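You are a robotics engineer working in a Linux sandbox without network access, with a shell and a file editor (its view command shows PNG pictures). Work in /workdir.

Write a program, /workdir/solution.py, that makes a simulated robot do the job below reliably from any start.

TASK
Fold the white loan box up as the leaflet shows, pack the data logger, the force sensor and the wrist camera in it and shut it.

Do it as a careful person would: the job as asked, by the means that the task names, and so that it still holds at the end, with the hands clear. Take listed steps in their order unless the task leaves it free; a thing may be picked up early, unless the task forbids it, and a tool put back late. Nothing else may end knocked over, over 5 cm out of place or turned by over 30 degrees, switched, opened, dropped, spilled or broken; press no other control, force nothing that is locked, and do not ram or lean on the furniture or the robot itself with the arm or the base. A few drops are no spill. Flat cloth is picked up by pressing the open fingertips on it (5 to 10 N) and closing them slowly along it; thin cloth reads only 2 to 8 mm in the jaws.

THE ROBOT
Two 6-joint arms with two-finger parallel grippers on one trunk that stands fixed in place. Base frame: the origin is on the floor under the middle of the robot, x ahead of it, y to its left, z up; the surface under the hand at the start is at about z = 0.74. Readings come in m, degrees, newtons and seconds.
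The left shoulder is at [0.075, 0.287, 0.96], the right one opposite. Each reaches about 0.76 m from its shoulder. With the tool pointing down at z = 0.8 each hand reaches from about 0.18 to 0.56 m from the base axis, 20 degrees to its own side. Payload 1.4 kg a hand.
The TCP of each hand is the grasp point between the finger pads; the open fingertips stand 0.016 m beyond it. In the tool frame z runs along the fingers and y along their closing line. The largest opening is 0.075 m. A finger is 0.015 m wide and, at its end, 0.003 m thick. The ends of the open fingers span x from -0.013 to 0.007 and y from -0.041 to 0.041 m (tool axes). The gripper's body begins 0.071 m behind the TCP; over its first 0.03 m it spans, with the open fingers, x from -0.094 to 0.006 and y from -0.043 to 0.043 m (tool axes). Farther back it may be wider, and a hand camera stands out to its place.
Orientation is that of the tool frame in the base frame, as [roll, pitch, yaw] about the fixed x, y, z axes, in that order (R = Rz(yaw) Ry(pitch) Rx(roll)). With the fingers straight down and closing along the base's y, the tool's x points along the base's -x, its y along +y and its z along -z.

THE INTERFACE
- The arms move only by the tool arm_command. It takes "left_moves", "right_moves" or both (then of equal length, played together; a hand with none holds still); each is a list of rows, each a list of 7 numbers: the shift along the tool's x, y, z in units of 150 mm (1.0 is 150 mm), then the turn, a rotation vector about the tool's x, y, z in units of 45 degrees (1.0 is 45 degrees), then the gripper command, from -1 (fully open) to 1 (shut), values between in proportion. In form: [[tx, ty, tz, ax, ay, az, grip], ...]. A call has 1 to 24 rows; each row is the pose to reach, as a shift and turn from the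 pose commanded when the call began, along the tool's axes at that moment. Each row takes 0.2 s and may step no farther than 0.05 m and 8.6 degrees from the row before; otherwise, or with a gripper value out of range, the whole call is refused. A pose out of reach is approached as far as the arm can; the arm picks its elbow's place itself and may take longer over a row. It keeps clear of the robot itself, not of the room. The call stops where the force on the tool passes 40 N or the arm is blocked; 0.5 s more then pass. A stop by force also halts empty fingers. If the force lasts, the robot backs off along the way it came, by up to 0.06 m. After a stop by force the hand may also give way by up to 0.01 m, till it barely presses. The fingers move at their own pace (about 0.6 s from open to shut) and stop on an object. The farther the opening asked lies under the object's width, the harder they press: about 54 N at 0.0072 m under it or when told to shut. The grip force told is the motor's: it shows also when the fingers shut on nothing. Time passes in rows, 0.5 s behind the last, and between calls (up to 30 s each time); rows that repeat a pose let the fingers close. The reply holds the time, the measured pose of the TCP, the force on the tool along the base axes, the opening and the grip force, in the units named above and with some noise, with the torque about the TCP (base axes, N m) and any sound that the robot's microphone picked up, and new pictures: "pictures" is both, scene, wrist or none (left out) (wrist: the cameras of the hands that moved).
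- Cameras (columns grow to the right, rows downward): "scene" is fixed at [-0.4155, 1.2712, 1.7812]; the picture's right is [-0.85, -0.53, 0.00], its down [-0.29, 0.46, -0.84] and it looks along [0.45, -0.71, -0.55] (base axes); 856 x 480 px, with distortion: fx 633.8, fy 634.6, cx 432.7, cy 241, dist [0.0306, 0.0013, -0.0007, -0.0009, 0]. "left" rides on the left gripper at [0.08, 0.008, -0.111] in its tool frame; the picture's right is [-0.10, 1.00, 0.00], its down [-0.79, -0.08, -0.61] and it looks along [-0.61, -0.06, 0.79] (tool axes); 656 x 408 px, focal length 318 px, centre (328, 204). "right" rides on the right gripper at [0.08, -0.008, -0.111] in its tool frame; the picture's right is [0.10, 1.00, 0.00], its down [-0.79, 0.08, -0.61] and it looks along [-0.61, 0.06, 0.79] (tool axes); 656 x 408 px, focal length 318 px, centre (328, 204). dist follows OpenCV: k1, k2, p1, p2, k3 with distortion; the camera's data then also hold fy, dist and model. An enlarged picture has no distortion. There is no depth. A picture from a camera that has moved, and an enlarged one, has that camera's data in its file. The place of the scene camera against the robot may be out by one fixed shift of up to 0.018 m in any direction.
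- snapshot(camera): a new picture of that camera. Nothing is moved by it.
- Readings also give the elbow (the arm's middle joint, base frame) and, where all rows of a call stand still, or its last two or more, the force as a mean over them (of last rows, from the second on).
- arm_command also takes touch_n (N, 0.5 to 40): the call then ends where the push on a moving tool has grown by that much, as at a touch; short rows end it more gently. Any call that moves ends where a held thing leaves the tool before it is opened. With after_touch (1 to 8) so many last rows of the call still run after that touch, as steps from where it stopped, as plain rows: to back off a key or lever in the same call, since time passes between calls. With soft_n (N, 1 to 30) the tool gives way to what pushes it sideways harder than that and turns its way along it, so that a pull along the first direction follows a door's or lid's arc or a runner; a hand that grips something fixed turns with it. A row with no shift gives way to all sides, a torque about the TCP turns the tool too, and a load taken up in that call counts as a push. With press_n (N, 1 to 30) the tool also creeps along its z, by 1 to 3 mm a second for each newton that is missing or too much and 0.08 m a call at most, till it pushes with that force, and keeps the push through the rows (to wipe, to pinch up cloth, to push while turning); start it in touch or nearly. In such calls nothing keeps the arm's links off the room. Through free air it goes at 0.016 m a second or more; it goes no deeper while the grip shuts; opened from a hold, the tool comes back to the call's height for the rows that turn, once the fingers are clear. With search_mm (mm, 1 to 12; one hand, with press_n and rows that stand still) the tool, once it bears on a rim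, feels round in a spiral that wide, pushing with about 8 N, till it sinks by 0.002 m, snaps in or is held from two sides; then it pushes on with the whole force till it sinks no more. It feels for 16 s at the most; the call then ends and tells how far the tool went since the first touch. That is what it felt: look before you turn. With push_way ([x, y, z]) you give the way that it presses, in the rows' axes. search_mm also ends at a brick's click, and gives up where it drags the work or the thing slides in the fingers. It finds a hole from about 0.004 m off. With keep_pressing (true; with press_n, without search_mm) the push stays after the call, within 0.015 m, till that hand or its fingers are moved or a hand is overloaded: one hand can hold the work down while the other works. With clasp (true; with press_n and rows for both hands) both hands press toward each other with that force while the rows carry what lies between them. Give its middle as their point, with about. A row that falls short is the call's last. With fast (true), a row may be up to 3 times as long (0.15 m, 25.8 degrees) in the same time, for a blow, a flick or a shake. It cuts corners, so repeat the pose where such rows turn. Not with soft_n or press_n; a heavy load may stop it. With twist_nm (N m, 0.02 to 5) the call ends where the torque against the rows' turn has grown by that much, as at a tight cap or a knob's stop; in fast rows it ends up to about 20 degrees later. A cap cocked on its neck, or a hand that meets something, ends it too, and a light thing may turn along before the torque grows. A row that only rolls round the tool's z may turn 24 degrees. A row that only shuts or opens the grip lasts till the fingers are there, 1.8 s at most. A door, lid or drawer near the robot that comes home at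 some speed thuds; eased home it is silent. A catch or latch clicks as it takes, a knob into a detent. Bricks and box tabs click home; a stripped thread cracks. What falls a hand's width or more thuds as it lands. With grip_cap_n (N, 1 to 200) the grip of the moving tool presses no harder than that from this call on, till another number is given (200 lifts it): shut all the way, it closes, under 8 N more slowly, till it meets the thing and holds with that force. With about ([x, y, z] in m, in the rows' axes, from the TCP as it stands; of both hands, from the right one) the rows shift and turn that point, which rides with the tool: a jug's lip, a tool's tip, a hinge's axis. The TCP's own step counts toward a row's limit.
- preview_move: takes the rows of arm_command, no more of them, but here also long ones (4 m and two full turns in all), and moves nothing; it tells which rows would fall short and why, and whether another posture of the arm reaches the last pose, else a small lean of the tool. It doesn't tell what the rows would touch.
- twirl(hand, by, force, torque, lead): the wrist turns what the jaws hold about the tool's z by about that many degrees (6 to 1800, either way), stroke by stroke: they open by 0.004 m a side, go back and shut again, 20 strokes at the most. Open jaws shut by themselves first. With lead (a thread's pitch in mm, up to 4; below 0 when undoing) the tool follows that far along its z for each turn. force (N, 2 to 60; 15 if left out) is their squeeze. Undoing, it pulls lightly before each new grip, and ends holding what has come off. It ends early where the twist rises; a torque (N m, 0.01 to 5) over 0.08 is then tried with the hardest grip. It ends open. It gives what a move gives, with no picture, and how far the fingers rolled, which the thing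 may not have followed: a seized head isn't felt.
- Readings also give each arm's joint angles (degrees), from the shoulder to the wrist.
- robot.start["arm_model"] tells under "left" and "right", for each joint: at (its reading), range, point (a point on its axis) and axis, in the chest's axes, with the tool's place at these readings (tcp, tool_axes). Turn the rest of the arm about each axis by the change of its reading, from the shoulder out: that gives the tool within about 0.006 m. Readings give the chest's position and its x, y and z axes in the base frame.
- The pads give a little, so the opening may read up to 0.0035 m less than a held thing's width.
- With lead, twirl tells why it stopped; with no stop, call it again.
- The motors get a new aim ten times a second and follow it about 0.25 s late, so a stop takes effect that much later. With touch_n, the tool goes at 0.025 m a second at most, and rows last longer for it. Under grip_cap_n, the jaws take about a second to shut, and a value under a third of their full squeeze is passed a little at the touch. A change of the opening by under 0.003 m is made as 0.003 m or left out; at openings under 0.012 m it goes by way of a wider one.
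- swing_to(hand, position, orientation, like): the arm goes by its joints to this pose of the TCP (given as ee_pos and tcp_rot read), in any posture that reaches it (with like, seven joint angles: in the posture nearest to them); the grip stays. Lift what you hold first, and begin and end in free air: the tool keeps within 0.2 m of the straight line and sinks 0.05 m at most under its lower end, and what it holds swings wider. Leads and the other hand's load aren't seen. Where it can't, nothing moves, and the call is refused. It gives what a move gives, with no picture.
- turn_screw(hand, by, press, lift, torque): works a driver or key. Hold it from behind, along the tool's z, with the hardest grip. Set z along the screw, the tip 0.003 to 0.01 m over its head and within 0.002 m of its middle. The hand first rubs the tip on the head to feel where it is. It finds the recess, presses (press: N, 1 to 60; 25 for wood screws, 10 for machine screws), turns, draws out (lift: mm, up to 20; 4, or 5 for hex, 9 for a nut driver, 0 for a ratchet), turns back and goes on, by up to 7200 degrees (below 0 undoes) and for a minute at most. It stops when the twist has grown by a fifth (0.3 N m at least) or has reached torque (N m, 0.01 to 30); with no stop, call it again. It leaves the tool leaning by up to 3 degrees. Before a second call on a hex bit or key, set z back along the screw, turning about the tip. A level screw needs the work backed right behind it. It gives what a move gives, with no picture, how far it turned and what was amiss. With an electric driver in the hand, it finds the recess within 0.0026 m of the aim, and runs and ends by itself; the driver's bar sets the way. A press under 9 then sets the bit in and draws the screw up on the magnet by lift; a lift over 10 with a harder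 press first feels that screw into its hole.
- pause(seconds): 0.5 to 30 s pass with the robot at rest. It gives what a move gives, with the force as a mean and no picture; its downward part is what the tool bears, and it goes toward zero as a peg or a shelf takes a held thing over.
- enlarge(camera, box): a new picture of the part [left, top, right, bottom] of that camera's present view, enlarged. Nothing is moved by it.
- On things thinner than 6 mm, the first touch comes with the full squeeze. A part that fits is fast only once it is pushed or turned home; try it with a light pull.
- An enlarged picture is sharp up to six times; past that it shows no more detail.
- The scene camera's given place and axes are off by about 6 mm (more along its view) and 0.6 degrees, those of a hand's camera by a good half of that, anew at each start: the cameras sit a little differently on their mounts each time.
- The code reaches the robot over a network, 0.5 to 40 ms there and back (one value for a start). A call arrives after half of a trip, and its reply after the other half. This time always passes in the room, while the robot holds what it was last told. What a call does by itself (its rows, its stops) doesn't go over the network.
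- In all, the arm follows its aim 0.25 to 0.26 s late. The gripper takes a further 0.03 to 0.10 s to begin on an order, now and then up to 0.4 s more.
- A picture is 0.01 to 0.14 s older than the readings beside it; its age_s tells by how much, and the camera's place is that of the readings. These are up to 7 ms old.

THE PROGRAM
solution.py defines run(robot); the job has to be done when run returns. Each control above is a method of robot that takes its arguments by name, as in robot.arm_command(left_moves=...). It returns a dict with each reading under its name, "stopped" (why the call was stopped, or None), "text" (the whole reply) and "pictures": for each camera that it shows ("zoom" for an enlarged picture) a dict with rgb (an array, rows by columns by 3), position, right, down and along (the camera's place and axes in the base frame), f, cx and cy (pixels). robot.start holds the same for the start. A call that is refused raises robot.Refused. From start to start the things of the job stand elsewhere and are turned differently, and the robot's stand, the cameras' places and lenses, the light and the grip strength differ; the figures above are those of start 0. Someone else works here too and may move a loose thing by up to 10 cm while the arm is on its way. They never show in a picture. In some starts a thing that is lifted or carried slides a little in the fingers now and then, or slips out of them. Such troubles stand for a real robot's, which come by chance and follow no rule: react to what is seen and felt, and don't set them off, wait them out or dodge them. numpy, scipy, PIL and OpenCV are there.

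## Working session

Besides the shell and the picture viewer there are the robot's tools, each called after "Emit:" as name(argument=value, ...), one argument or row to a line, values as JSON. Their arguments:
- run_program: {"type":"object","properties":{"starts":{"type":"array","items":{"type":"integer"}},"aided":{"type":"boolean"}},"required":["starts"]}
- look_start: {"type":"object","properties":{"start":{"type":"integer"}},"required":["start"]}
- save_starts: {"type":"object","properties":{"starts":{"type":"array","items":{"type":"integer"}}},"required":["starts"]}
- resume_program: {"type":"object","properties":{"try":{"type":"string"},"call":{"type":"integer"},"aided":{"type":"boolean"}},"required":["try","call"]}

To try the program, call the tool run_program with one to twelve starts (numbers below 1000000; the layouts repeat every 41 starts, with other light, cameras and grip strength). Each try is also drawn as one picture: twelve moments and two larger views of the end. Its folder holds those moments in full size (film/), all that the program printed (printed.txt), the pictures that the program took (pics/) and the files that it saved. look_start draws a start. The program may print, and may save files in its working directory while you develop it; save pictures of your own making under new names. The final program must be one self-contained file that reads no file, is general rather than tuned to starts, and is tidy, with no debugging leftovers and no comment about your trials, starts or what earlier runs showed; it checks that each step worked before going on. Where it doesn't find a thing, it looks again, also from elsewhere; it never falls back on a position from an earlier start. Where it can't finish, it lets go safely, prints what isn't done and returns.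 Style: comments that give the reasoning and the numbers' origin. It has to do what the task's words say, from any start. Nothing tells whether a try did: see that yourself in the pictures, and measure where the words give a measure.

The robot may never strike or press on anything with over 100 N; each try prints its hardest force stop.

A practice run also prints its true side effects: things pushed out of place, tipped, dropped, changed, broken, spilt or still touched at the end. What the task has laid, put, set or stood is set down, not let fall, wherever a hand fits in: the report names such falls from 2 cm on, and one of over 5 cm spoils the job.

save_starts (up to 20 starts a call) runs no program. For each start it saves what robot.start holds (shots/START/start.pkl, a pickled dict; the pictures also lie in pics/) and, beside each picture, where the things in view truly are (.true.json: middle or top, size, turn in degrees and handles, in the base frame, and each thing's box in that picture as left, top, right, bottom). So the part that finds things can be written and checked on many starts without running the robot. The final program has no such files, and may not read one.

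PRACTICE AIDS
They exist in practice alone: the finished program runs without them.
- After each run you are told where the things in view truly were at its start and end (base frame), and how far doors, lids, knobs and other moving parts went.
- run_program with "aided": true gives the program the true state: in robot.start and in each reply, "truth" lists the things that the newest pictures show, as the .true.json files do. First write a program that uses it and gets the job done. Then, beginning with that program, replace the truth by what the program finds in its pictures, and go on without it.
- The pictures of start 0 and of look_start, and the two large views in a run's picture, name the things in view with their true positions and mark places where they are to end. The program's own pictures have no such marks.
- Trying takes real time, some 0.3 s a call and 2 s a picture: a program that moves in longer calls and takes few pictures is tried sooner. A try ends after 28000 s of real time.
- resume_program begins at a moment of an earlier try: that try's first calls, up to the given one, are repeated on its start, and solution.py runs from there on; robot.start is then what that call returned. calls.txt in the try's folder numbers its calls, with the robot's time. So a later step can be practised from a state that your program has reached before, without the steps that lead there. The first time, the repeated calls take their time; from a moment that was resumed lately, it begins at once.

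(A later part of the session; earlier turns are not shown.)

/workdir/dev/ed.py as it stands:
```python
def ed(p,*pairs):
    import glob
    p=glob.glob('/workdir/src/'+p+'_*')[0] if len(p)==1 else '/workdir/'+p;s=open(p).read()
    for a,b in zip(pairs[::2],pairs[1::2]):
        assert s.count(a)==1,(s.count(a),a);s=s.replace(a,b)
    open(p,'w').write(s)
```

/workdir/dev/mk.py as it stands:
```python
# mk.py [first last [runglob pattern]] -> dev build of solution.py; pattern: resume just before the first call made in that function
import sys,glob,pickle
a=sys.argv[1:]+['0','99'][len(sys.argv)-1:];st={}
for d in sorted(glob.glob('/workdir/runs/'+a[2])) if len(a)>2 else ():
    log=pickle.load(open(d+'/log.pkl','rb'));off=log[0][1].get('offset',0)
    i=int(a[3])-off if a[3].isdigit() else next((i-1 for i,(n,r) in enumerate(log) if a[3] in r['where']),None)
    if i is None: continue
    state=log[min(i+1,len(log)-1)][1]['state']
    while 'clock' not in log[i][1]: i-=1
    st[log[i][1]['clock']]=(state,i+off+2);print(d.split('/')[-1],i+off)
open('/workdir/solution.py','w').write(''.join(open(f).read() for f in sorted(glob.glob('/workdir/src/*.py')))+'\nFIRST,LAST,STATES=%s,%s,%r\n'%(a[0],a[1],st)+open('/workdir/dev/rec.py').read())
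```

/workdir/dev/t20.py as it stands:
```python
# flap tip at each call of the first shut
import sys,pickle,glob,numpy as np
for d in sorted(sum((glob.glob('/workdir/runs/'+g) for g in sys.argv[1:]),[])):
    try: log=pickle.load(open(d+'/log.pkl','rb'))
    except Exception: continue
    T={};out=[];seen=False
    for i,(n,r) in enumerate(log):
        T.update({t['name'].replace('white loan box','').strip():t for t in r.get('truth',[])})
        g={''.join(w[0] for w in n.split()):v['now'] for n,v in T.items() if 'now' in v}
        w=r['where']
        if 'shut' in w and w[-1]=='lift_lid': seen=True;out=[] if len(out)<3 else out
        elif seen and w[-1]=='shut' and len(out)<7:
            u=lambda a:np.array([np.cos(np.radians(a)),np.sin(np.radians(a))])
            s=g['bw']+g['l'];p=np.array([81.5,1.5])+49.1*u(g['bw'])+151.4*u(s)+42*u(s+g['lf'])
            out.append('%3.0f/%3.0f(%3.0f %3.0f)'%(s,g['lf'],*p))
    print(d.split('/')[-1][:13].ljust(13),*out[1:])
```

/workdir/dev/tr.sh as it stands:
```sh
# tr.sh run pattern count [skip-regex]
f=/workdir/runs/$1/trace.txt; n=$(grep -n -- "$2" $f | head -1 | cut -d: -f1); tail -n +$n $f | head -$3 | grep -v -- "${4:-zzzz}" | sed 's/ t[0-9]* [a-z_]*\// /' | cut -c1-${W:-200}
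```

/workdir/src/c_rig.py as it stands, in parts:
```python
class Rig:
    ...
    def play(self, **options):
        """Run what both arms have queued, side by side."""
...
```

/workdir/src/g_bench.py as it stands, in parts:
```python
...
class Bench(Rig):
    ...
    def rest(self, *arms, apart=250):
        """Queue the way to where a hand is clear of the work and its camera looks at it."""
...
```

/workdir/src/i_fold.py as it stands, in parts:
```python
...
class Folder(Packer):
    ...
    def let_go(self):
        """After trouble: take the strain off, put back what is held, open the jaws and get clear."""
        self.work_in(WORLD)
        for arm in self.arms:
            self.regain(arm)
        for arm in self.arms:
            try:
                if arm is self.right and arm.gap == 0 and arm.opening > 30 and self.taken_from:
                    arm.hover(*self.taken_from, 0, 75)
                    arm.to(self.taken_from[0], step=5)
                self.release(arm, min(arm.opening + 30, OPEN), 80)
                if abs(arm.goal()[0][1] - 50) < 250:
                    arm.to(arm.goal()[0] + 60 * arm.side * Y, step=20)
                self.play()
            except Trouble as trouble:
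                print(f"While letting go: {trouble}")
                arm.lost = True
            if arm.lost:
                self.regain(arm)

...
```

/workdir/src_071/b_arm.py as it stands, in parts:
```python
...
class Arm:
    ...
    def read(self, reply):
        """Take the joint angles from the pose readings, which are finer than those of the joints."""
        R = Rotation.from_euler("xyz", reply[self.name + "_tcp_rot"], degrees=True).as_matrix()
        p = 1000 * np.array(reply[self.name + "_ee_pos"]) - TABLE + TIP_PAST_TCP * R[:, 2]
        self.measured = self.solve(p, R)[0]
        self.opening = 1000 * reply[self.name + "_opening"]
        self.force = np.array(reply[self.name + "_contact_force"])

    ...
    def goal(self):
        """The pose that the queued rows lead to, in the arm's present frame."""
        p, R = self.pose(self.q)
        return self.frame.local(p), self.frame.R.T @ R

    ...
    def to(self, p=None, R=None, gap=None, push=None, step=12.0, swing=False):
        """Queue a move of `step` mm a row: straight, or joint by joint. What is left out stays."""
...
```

```bash
cd /workdir && W=190 dev/tr.sh 074_start148 "shut/" 45 'fit\|look_at'
```

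```text
546 press_front r[-5 -78 50] e[-5 -2 -1] F[-1 1 29] o0.0 |[3 1 1] -2/0 lbe=89 rbe=88 rs=89
547 shut l[-4 329 77] e[-4 -1 -3] F[-1 0 1] o0.0 r[-5 -69 59] e F[0 1 1] o0.0 |[3 1 1] -2/0
548 shut r[-2 -67 49] e[-2 1 -1] F[0 0 12] o0.0 |[3 1 1] -2/0
549 shut l[-6 61 53] e[-6 2 -6] F[-1 1 -1] o70.5 r[-3 -66 49] e[-3 2 -1] F[-1 0 12] o0.0 |[3 1 1] -2/0 bw=90 l=61 rbe=90
550 shut r[-1 -68 126] e[-1 0 -1] F[1 0 1] o0.0 |[3 1 1] -2/0 rlw=87
551 shut r[-3 -55 93] e[-3 -1 -3] F[-1 -4 2] o0.0 |[4 8 1] -1/0 bw=85 l=73 lf=93
552 shut l[-5 61 43] e[-5 6 -7] F[-2 2 2] o67.6 r[-4 -60 54] e[-4 2 -4] F[0 -1 1] o0.0 |[6 11 1] -0/0 bw=87 l=87 lf=91
553 shut l[-6 62 40] e[-6 7 -9] F[-1 2 2] o64.5 |[6 12 1] -0/0 l=91 lf=89
554 shut r[-2 -92 58] e[-2 0 -4] F[0 1 -1] o0.0 |[6 11 1] -0/0
555 shut l[-6 61 38] e[-6 6 -7] F[-1 1 5] o64.5 |[6 11 1] -0/0 bw=90 l=93 lbe=92 lf=87 rbe=92
556 shut |[6 11 1] -0/0
557 shut l[3 150 116] e[3 0 1] F[0 0 -1] o64.5 |[6 11 1] -0/0 bw=88 lbe=90 lf=85 rbe=90
558 shut |[6 11 1] -0/0
##### The box is folded, packed and shut.
```

Emit:
resume_program(
  try="073_start148",
  call=514,
  aided=true,
)

```text
start 148: the program ran to its end; ended at 1030 s after 30 calls; force stops 0; side effects: none; picture: runs/075_start148/film.png
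truly, at the start (base frame, m): white loan box middle [0.433, 0.086, 0.741], turned -6.0 degrees; data logger middle [0.582, -0.123, 0.75], turned -73.0 degrees; white loan box inside top [0.434, 0.088, 0.743], turned -6.0 degrees; force sensor middle [0.45, -0.206, 0.75], turned 50.0 degrees; wrist camera middle [0.452, -0.338, 0.75], turned 171.0 degrees; white loan box left side middle [0.323, 0.098, 0.741], turned to 0.0 degrees (shut 90.0, open 0.0); white loan box left back ear middle [0.334, 0.203, 0.741], turned to 0.0 degrees (shut 90.0, open 0.0); white loan box left front ear middle [0.312, -0.009, 0.741], turned to -0.0 degrees (shut 90.0, open 0.0); white loan box back wall middle [0.445, 0.192, 0.741], turned to -0.0 degrees (shut 90.0, open 0.0); white loan box front wall middle [0.422, -0.02, 0.741], turned to -0.0 degrees (shut 90.0, open 0.0); white loan box inner wall middle [0.416, -0.075, 0.741], turned to 0.0 degrees (shut 90.0, open 0.0); white loan box wall top middle [0.419, -0.047, 0.741], turned to -0.0 degrees (shut 90.0, open 0.0); white loan box left lid wing middle [0.356, 0.306, 0.741], turned to 0.0 degrees (shut 90.0, open 0.0); white loan box right side middle [0.544, 0.074, 0.741], turned to 0.0 degrees (shut 90.0, open 0.0); white loan box lid middle [0.456, 0.292, 0.741], turned to 0.0 degrees (shut 90.0, open 0.0); white loan box right back ear middle [0.555, 0.179, 0.741], turned to 0.0 degrees (shut 90.0, open 0.0)
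truly, at the end (base frame, m): white loan box middle [0.377, 0.016, 0.741], turned 0.0 degrees; white loan box wall top middle [0.377, -0.063, 0.791], turned to 90.1 degrees (shut 90.0, open 0.0); white loan box front wall middle [0.377, -0.066, 0.766], turned to 89.4 degrees (shut 90.0, open 0.0); white loan box inner wall middle [0.377, -0.059, 0.766], turned to 89.1 degrees (shut 90.0, open 0.0); white loan box lid middle [0.377, 0.023, 0.788], turned to 94.5 degrees (shut 90.0, open 0.0); white loan box left side middle [0.291, 0.016, 0.766], turned to 89.6 degrees (shut 90.0, open 0.0); white loan box back wall middle [0.378, 0.099, 0.766], turned to 87.5 degrees (shut 90.0, open 0.0); white loan box left lid wing middle [0.295, 0.021, 0.769], turned to 88.1 degrees (shut 90.0, open 0.0); white loan box right side middle [0.464, 0.016, 0.766], turned to 89.6 degrees (shut 90.0, open 0.0)
truly, parts that move: white loan box left side turns from 90 (shut) to 0 (open) degrees: 0 at the start, 0 to 139.1 on the way, 89.6 at the end; white loan box left back ear turns from 90 (shut) to 0 (open) degrees: 0 at the start, -6.8 to 149.3 on the way, 89.4 at the end; white loan box left front ear turns from 90 (shut) to 0 (open) degrees: -0 at the start, -6.7 to 149.8 on the way, 89.6 at the end; white loan box back wall turns from 90 (shut) to 0 (open) degrees: -0 at the start, -3.5 to 90.5 on the way, 87.5 at the end; white loan box front wall turns from 90 (shut) to 0 (open) degrees: -0 at the start, -3.4 to 90.7 on the way, 89.4 at the end; white loan box inner wall turns from 90 (shut) to 0 (open) degrees: 0 at the start, 0 to 108.8 on the way, 89.1 at the end; white loan box wall top turns from 90 (shut) to 0 (open) degrees: -0 at the start, -0 to 95.7 on the way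, 90.1 at the end; white loan box left lid wing turns from 90 (shut) to 0 (open) degrees: 0 at the start, 0 to 148 on the way, 88.1 at the end
The box is folded, packed and shut.
```

```bash
cd /workdir; W=190 dev/tr.sh 075_start148 "shut/" 45 'fit\|look_at'; python3 dev/t20.py '075_*'
```

```text
524 press_front r[-5 -75 51] e[-5 1 0] F[-1 1 28] o0.0 |[3 0 1] -1/0 iw=90 wt=89
525 shut l[-6 327 75] e[-6 -3 -5] F[0 0 1] o0.0 r[-5 -69 60] e F[1 -1 0] o0.0 |[3 0 1] -1/0
526 shut r[-3 -68 48] e[-3 0 -2] F[-1 0 13] o0.0 |[3 0 1] -1/0
527 lift_lid l[-3 174 143] e[-3 -4 5] F[2 2 -1] o0.0 r[-3 -66 48] e[-3 2 -2] F[-1 -1 12] o0.0 |[3 0 1] -1/0
528 lift_lid l[-6 97 113] e[-6 -2 0] F[-2 2 0] o29.1 r[-4 -65 48] e[-4 3 -2] F[-3 -1 12] o0.0 |[3 0 1] -1/0 bw=77 l=15
529 lift_lid l[-6 68 67] e[-6 0 -1] F[0 3 2] o74.9 r[-4 -65 48] e[-4 3 -2] F[-1 -2 12] o0.0 |[3 0 1] -1/0 bw=90 l=28
530 shut l[-5 57 60] e[-5 -2 0] F[-1 1 1] o68.9 |[3 0 1] -1/0 l=54
531 shut r[-1 -70 127] e[-1 -2 0] F[-1 -1 1] o0.0 |[3 0 1] -1/0 lf=66 rlw=87
532 shut r[-3 -53 92] e[-3 1 -3] F[0 -2 2] o0.0 |[3 2 1] -1/0 bw=84 l=67 lf=108
533 shut l[-4 55 47] e[-4 0 -2] F[-2 2 3] o65.8 r[-5 -60 53] e[-5 1 -6] F[1 -1 0] o0.0 |[3 2 1] -1/0 bw=86 l=81 lf=110
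534 shut l[-4 55 46] e[-4 0 -3] F[-2 2 5] o66.0 |[3 2 1] -1/0 l=83
535 shut r[-3 -92 57] e[-3 -1 -4] F[2 1 -2] o0.0 |[3 3 1] -1/0 l=86 lf=91
536 shut l[-5 55 38] e[-5 1 -6] F[-1 2 4] o63.2 |[2 3 1] -1/0 bw=88 l=94 lf=86
537 shut |[2 3 1] -1/0
538 shut l[4 147 116] e[4 -3 1] F[1 -1 -2] o62.9 |[2 3 1] -1/0
539 shut |[2 3 1] -1/0
##### The box is folded, packed and shut.
075_start148  145/ 66(-79 117) 150/108(-54  84) 168/110(-58  41) 170/110(-57  36) 173/ 91(-70  26) 181/ 86(-70   5)
```

```bash
cd /workdir && python3 - <<'E'
exec(open('/workdir/dev/ed.py').read())
ed('i','''                    arm.to(arm.goal()[0] + 60 * arm.side * Y, step=20)
                self.play()
''','''                    arm.to(arm.goal()[0] + 60 * arm.side * Y, step=20)
                self.rest(arm)
                self.play()
''')
E
cat src/d_model.py src/e_view.py src/f_find.py
```

```text
# ---------------------------------------------------------------- the box

def mirrored(half):
    return half + [(-u, v) for u, v in half[::-1]]


# The flat blank, measured in pictures: u across it, away from the robot, v toward the lid, from the
# middle of the base. Each panel has its parent, the foot of its crease and its outline.
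CARD, SIDE, END, WALL, LID, WING = 3.0, 86.5, 81.5, 49.2, 153.3, 82.0
PANELS = {
    "base": (None, None, mirrored([(SIDE, -END), (SIDE, END)])),
    "front": ("base", (0, -END), mirrored([(88, -130.7), (88, -END)])),
    "top": ("front", (0, -130.7), mirrored([(84, -137.4), (84, -130.7)])),
    "inner": ("top", (0, -137.4), mirrored([(30.3, -182.6), (31.8, -185.6), (63.7, -185.6), (65, -182.6),
                                            (81, -182.6), (84, -137.4)])),
    "back": ("base", (0, END), mirrored([(87, END), (87, 130.7)])),
    "lid": ("back", (0, 130.7), mirrored([(83.2, 130.7), (83.2, 284)])),
    "flap": ("lid", (0, 284), mirrored([(77.8, 284), (65.8, 324.3)])),
    "far side": ("base", (SIDE, 0), [(SIDE, -78.3), (135.7, -78.3), (135.7, 78.3), (SIDE, 78.3)]),
    "far front ear": ("far side", (0, -78.3),
                      [(89.8, -136.8), (124, -136.8), (133.8, -117.2), (133.8, -78.3), (89.8, -78.3)]),
    "far back ear": ("far side", (0, 78.3),
                     [(89.8, 78.3), (133.8, 78.3), (133.8, 114.8), (124.3, 134.2), (89.8, 134.2)]),
    "far wing": ("lid", (WING, 0), [(WING, 135.8), (96.5, 142.8), (106.3, 152.2), (115.3, 165.5),
                                    (123.7, 182), (123.7, 261.4), (WING, 276.8)]),
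}
PANELS.update({name.replace("far", "near"):
               (parent.replace("far", "near"), (-foot[0], foot[1]), [(-u, v) for u, v in outline[::-1]])
               for name, (parent, foot, outline) in PANELS.items() if "far" in name})


def rim(outline, step=6.0):
    """Points along an outline that runs anticlockwise, and the outward direction at each."""
    points, normals = [], []
    for a, b in zip(np.array(outline), np.roll(outline, -1, 0)):
        count = int(norm(b - a) / step)
        points += [(*(a + (b - a) * (i + 0.5) / count), CARD / 2) for i in range(count)]
        normals += [np.cross((*(b - a), 0), Z) / norm(b - a)] * count
    return np.array(points), np.array(normals)


RIMS = {name: rim(outline) for name, (_, _, outline) in PANELS.items()}


def panel_frames(frame, folds):
    """Where each panel lies when the creases stand at the angles in `folds` (0 if left out)."""
    frames = {"base": frame}
    for name, (parent, foot, _) in list(PANELS.items())[1:]:
        hinge, R = vec(*foot, CARD / 2), turn(np.cross((*foot, 0), Z) / norm(foot), folds.get(name, 0.0))
        frames[name] = Frame(frames[parent].world(hinge - R @ hinge), frames[parent].R @ R)
    return frames


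def edge_points(frames, eye):
    """The rims of those faces of the card that are turned toward `eye`."""
    return np.vstack([frame.world(RIMS[name][0] + np.sign(frame.local(eye)[2]) * CARD / 2 * Z)
                      for name, frame in frames.items()])


def on_blank(points, margin=0.0):
    """Which points, in the blank's frame, lie on the flat blank or within `margin` of it."""
    outlines = [np.float32(outline) for _, _, outline in PANELS.values()]
    return np.array([any(cv2.pointPolygonTest(outline, (u, v), True) > -margin for outline in outlines)
                     for u, v, _ in points])


FREE_RIM = ~on_blank(np.vstack([points + 6 * normals for points, normals in RIMS.values()]), 2)


# ---------------------------------------------------------------- seeing

def ramp(values, low, high):
    return np.clip((values - low) / (high - low), 0, 1)


def sample(image, pixels):
    """The image at (..., 2) pixel places; 0 outside it."""
    flat = np.float32(pixels).reshape(-1, pixels.shape[-2], 2)
    return cv2.remap(image, flat, None, cv2.INTER_LINEAR).reshape(pixels.shape[:-1])


def adjust(misses, x, spread, tolerance, rounds=3):
    """Gauss-Newton steps that shrug off misses well over `tolerance`, with x expected within `spread`."""
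    for _ in range(rounds):
        miss = misses(x)
        slope = np.column_stack([(misses(x + d) - miss) / d.sum() for d in np.diag(spread / 1000)])
        weighted = slope.T / (1 + (miss / tolerance) ** 2)
        information = weighted @ slope + np.diag(spread ** -2)
        x = x - np.linalg.solve(information, weighted @ miss + x / spread ** 2)
    return x, information


def block(length, width, height):
    return np.array([(x * length / 2, y * width / 2, z) for x in (-1, 1) for y in (-1, 1) for z in (0, height)])


# Corners of a finger, from its tip in tool axes, with 3 mm to spare.
FINGER = np.array([(8, -3, 2), (8, 5, 2), (8, -3, -80), (8, 27, -80), (-6, -3, 2), (-94, -3, -62), (-94, 27, -62)])


class View:
    """A hand camera's picture, sorted into green table and white card."""

    def __init__(self, arm, picture):
        self.arm, self.q = arm, arm.measured
        p, R = arm.chain(self.q)[:2]
        axes = np.column_stack([picture[key] for key in ("right", "down", "along")])
        self.mount = Frame((1000 * vec(*picture["position"]) - TABLE - p) @ R, R.T @ expm(logm(axes)))
        self.focal, self.centre = picture["f"], vec(picture["cx"], picture["cy"]) - 0.5
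        rgb = cv2.GaussianBlur(np.float32(picture["rgb"]), (0, 0), 0.8)
        # The gripper's grey body always fills the foot of the picture, and so gives the colour cast.
        # Light tones show 85 % of that cast, and what is burnt out has to stay white.
        rows, columns = rgb.shape[:2]
        grey = rgb[int(0.91 * rows):, int(0.35 * columns):int(0.65 * columns)].mean((0, 1))
        gain = (grey.mean() / grey) ** 0.85
        self.rgb = np.minimum(rgb * gain, 255 * gain.min())
        self.clear, hand = np.ones((rows, columns), np.float32), Frame(*arm.pose(self.q))
        finger = FINGER + arm.opening / 2 * Y
        for part in (finger, finger * (1, -1, 1), block(104, 126, 24) - (44, 0, 104)):
            cv2.fillConvexPoly(self.clear, cv2.convexHull(np.int32(self.project(hand.world(part)))), 0)
        red, green, blue = cv2.split(cv2.GaussianBlur(self.rgb, (0, 0), 1.0))
        # The table is 13 to 30 % greener than red, in glare 5 %; card in deep shade still reads 70.
        self.table = ramp(green - red, 1.5 + 0.02 * green, 3 + 0.06 * green) * (blue < 1.1 * green + 5) * self.clear
        self.card = ramp(red, 55, 90) * (self.clear - self.table)
        self.bare = 0, 0  # two corners of the part of the table, if known, where nothing but the box is white
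        self.paleness = 2.5 * self.rgb[..., 0] - 1.5 * self.rgb[..., 1]

    def camera(self):
        (p, R), errors = self.arm.pose(self.q), self.arm.errors
        return Frame(p + R @ (self.mount.origin + errors[12:15]), R @ expm(errors[15:]) @ self.mount.R)

    def project(self, points):
        seen = self.camera().local(points)
        return self.focal * seen[..., :2] / np.maximum(seen[..., 2:], 1.0) + self.centre

    def ground(self, pixels, height=0.0):
        """Where the rays through these pixels meet a level plane."""
        camera, slopes = self.camera(), (np.asarray(pixels) - self.centre) / self.focal
        rays = slopes @ camera.R[:, :2].T + camera.R[:, 2]
        return camera.origin + rays * (height - camera.origin[2]) / np.minimum(rays[..., 2:], -1e-3)

    def silhouette(self, frames):
        """Which edge points stand against the background here, their outward way in the picture, and whether
        the card must look white at each: a face that is turned downward mirrors the table's green."""
        eye = self.camera().origin
        points = edge_points(frames, eye)
        outward = np.vstack([RIMS[name][1] @ frame.R.T for name, frame in frames.items()])
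        along = np.vstack([np.cross(RIMS[name][1], Z) @ frame.R.T for name, frame in frames.items()])
        pixels = self.project(points)
        normals = (self.project(points + along) - pixels)[:, ::-1] * [1, -1]
        normals /= np.linalg.norm(normals, axis=1, keepdims=True) + 1e-9
        normals *= np.sign(np.sum(normals * (self.project(points + outward) - pixels), 1, keepdims=True))
        background, white = np.ones_like(self.card), np.ones_like(self.card)
        for name, frame in frames.items():
            downward = np.sign(frame.local(eye)[2]) * frame.R[2, 2] < -0.25
            for face in (0, CARD):
                corners = self.project(frame.world([(u, v, face) for u, v in PANELS[name][2]]))
                for mask in (background, white)[:1 + downward]:
                    cv2.fillPoly(mask, [np.int32(corners.clip(-20000, 20000).round())], 0)
        keep = sample(background, pixels + 3 * normals) * sample(background, pixels + 8 * normals) > 0.9
        return np.flatnonzero(keep), normals[keep], sample(white, pixels - 3 * normals)[keep] > 0.9

    def find_edges(self, pixels, normals, reach):
        """Along each normal, the sharpest step from card to table; also whether there is one."""
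        steps = np.arange(-reach, reach + 0.1, 0.25)
        line, normals = pixels[:, None] + steps[:, None] * normals[:, None], normals[:, None]
        # The card's cut edge is dark and shows up to 8 pixels wide, so the green may begin late.
        beyond = np.maximum(sample(self.table, line + 4 * normals), sample(self.table, line + 9 * normals))
        drop = sample(self.paleness, line - normals) - sample(self.paleness, line + normals)
        drop *= beyond * sample(self.card, line - 3 * normals) > 0.3
        return line[np.arange(len(line)), drop.argmax(1)], drop.max(1) > 20


def search(views, frame, folds, span, swing):
    """The best of a grid of places on the table round `frame`, within span mm and swing degrees."""
    frames, best = panel_frames(frame, folds), (-np.inf, frame)
    pitch, step = np.clip(span / 10, 4, 12), np.clip(swing / 4, 2, 6)
    offsets = np.arange(-(span // pitch), span // pitch + 1) * pitch
    shifts = np.array([(x, y, 0) for x in offsets for y in offsets])
    rims = []
    for view in views:
        outward = np.vstack([RIMS[name][1] @ panel.R.T for name, panel in frames.items()])
        points = edge_points(frames, view.camera().origin)
        keep, _, white = view.silhouette(frames)
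        keep = keep[white] if folds else np.flatnonzero(FREE_RIM)
        rims.append((view, frame.local(points[keep[::2]]), outward[keep[::2]] @ frame.R * (pitch / 2 + 3)))
    for angle in np.arange(-(swing // step), swing // step + 1) * step:
        trial, score = Frame(frame.origin, turn(Z, angle) @ frame.R), np.zeros(len(shifts))
        for view, points, margin in rims:
            if len(points):
                inside, outside = (view.project(trial.world(points + way * margin) + shifts[:, None])
                                   for way in (-1, 1))
                score += np.sum(sample(view.card, inside) * sample(view.table, outside)
                                - sample(view.table, inside), 1)
        score -= 0.002 * np.linalg.norm(shifts, axis=1) + 0.01 * abs(angle)  # of equals, the nearest
        if score.max() > best[0]:
            best = score.max(), Frame(trial.origin + shifts[score.argmax()], trial.R)
    return best[1]


class Fit:
    """The box's pose, and the angles of the creases in `loose`, that lay its outline on the pictures."""

    def __init__(self, views, frame, folds, lift=1.0, tilt=0.4, loose=(), reaches=(9, 6, 4, 3)):
        self.start, self.given, self.loose = frame, folds, loose
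        spread = vec(20, 20, lift, tilt, tilt, 8, *[15] * len(loose))
        x = np.zeros(len(spread))
        for reach in reaches:
            self.match(views, x, reach)
            # Neighbouring points err together, so each counts as if it were good to 3 pixels only.
            x, self.information = adjust(lambda x: self.misses(x) / 3, x, spread, reach / 12)
        self.frame, self.folds = self.state(x)
        self.hits = int(np.sum(np.abs(self.misses(x)) < 1.5))
        # Points that find no edge may be hidden, but green inside the outline or card outside tells against it.
        self.agreement = self.hits / (self.hits + self.against + 1)

    def state(self, x):
        folds = {**self.given, **{name: self.given.get(name, 0) + d for name, d in zip(self.loose, x[6:])}}
        return Frame(self.start.origin + x[:3], expm(np.radians(x[3:6])) @ self.start.R), folds

    def match(self, views, x, reach):
        frames, self.matches, self.against = panel_frames(*self.state(x)), [], 0
        for view in views:
            keep, normals, white = view.silhouette(frames)
            if len(keep):
                pixels = view.project(edge_points(frames, view.camera().origin)[keep])
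                edges, found = view.find_edges(pixels, normals, reach)
                self.matches.append((view, keep[found], normals[found], edges[found]))
                behind = view.ground(pixels + 7 * normals)[:, :2]
                bare = np.all((view.bare[0] < behind) & (behind < view.bare[1]), 1)
                stray = bare * sample(view.card, pixels + 7 * normals)
                self.against += np.sum((white * sample(view.table, pixels - 4 * normals) + stray)[~found] > 0.5)

    def misses(self, x):
        frames = panel_frames(*self.state(x))
        return np.concatenate([[]] + [
            np.sum((view.project(edge_points(frames, view.camera().origin)[keep]) - edges) * normals, 1)
            for view, keep, normals, edges in self.matches])


class Sighting:
    """The flat blank as one camera saw it: the target that the arms are calibrated on."""

    def __init__(self, view, guess):
        fit, camera = Fit([view], guess, {}, 25, 5, reaches=(14, 9, 5, 3)), view.camera()
        self.view, self.good = view, fit.hits > 45 and fit.agreement > 0.9
        self.seen = Frame(camera.local(fit.frame.origin), camera.R.T @ fit.frame.R)
        # Play in the gears moves the camera by 0.6 mm and 0.15 degrees, however sharp the picture is.
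        lever = np.eye(6)
        lever[:3, 3:] = np.radians(np.cross(np.eye(3), fit.frame.origin - camera.origin).T)
        doubt = np.linalg.inv(fit.information) / 9 + lever @ np.diag(np.repeat([0.6, 0.15], 3) ** 2) @ lever.T
        self.weight = np.linalg.cholesky(np.linalg.inv(doubt)).T

    def frame(self):
        camera = self.view.camera()
        return Frame(camera.world(self.seen.origin), camera.R @ self.seen.R)

    def miss(self, blank):
        frame = self.frame()
        return self.weight @ np.r_[frame.origin - blank.origin, np.degrees(logm(frame.R @ blank.R.T))]


# How far the entries of Arm.errors may be out. The wrist's joints carry most of the task's 2 to 6 degrees.
ERROR_SPREAD = np.r_[np.radians([1, 1, 1, 2.5, 2.5, 2.5]), [8] * 3, np.radians([0.6] * 3),
                     [3.5] * 3, np.radians([0.4] * 3)]


def calibrate(arms, surveys):
    """Make all sightings of each survey agree on one place; returns the blank's place in the last."""
    def misses(x):
        for arm, errors in zip(arms, x[:36].reshape(2, 18)):
            arm.calibrate(errors)
        blanks = [spot(*place) for place in places + x[36:].reshape(-1, 3)]
        return np.concatenate([seen.miss(blank) for survey, blank in zip(surveys, blanks) for seen in survey])

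    places = np.array([(*survey[0].frame().origin[:2], survey[0].frame().yaw) for survey in surveys])
    x = np.r_[arms[0].errors, arms[1].errors, np.zeros(places.size)]
    for tolerance in (30, 3):
        x = adjust(misses, x, np.r_[ERROR_SPREAD, ERROR_SPREAD, [100] * places.size], tolerance)[0]
    misses(x)
    return spot(*(places[-1] + x[-3:]))


# The three instruments less their rounded 4 mm, and after how many degrees each looks the same again.
ROUNDING = 4.0
ITEMS = {
    "data logger": (block(64, 36, 12), 180),
    "wrist camera": (block(34, 34, 13), 90),
    "force sensor": (np.array([(*22 * vec(*cs(a)), z) for a in range(0, 360, 15) for z in (0, 4)]), 15),
}
COMPASS = np.array(cs(np.arange(0, 360, 15)))


def outlines(mask):
    return cv2.findContours(mask, cv2.RETR_EXTERNAL, cv2.CHAIN_APPROX_SIMPLE)[0]


def blobs(view, name):
    """The logger is blue and the sensor's rim red. The camera is dark, but unlike a shadow not green."""
    red, green, blue = cv2.split(view.rgb)
    coloured = {"data logger": blue > 1.12 * green + 10, "force sensor": red > 1.15 * green + 10}
    if name in coloured:
        return outlines(np.uint8(coloured[name] * view.clear))
    table, found = np.average(view.rgb.reshape(-1, 3), 0, view.table.ravel() + 1e-6), []
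    vivid = cv2.dilate(np.uint8(np.maximum(red, blue) > 1.5 * green + 20), np.ones((5, 5)))
    grey = np.uint8((green - red < 0.45 * (table[1] - table[0])) * view.clear) * (1 - vivid)
    for shade in np.geomspace(1.15, 0.3, 11):  # glare makes it as light as the table; shaded card is darker
        mask = grey * (green < shade * table[1])
        cv2.drawContours(mask, outlines(mask), -1, 1, -1)  # fills in its white label
        found += outlines(cv2.morphologyEx(mask, cv2.MORPH_OPEN, np.ones((3, 3))))
    return found


def find_item(view, name):
    """The best match for an instrument in a view: by how many mm its outline is off, and its place."""
    corners, period = ITEMS[name]
    whole = cv2.erode(view.clear, np.ones((5, 5)), borderValue=0)
    best = np.inf, None
    for contour in blobs(view, name):
        hull = cv2.convexHull(contour)[:, 0]
        middle = view.ground((hull.max(0) + hull.min(0)) / 2, 10)
        scale = view.camera().local(middle)[2] / view.focal
        if not 900 < cv2.contourArea(hull) * scale ** 2 < 9000 or scale > 2.5:
            continue

        def misses(x):
            outline = view.project(spot(*(middle[:2] + x[:2]), x[2]).world(corners + ROUNDING * Z))
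            return ((outline @ COMPASS).max(0) - (hull @ COMPASS).max(0)) * scale + ROUNDING

        x = min((vec(0, 0, yaw) for yaw in range(0, period, 15)), key=lambda x: norm(misses(x)))
        x = adjust(misses, x, vec(50, 50, 500), 3)[0]
        error = np.hypot(misses(x).std(), misses(x).mean() / 2) + 1 - sample(whole, hull).min()
        if error < best[0]:
            best = error, spot(*(middle[:2] + x[:2]), x[2])
    return best
```

```bash
cd /workdir && python3 dev/mk.py
```

```text
(no output)
```

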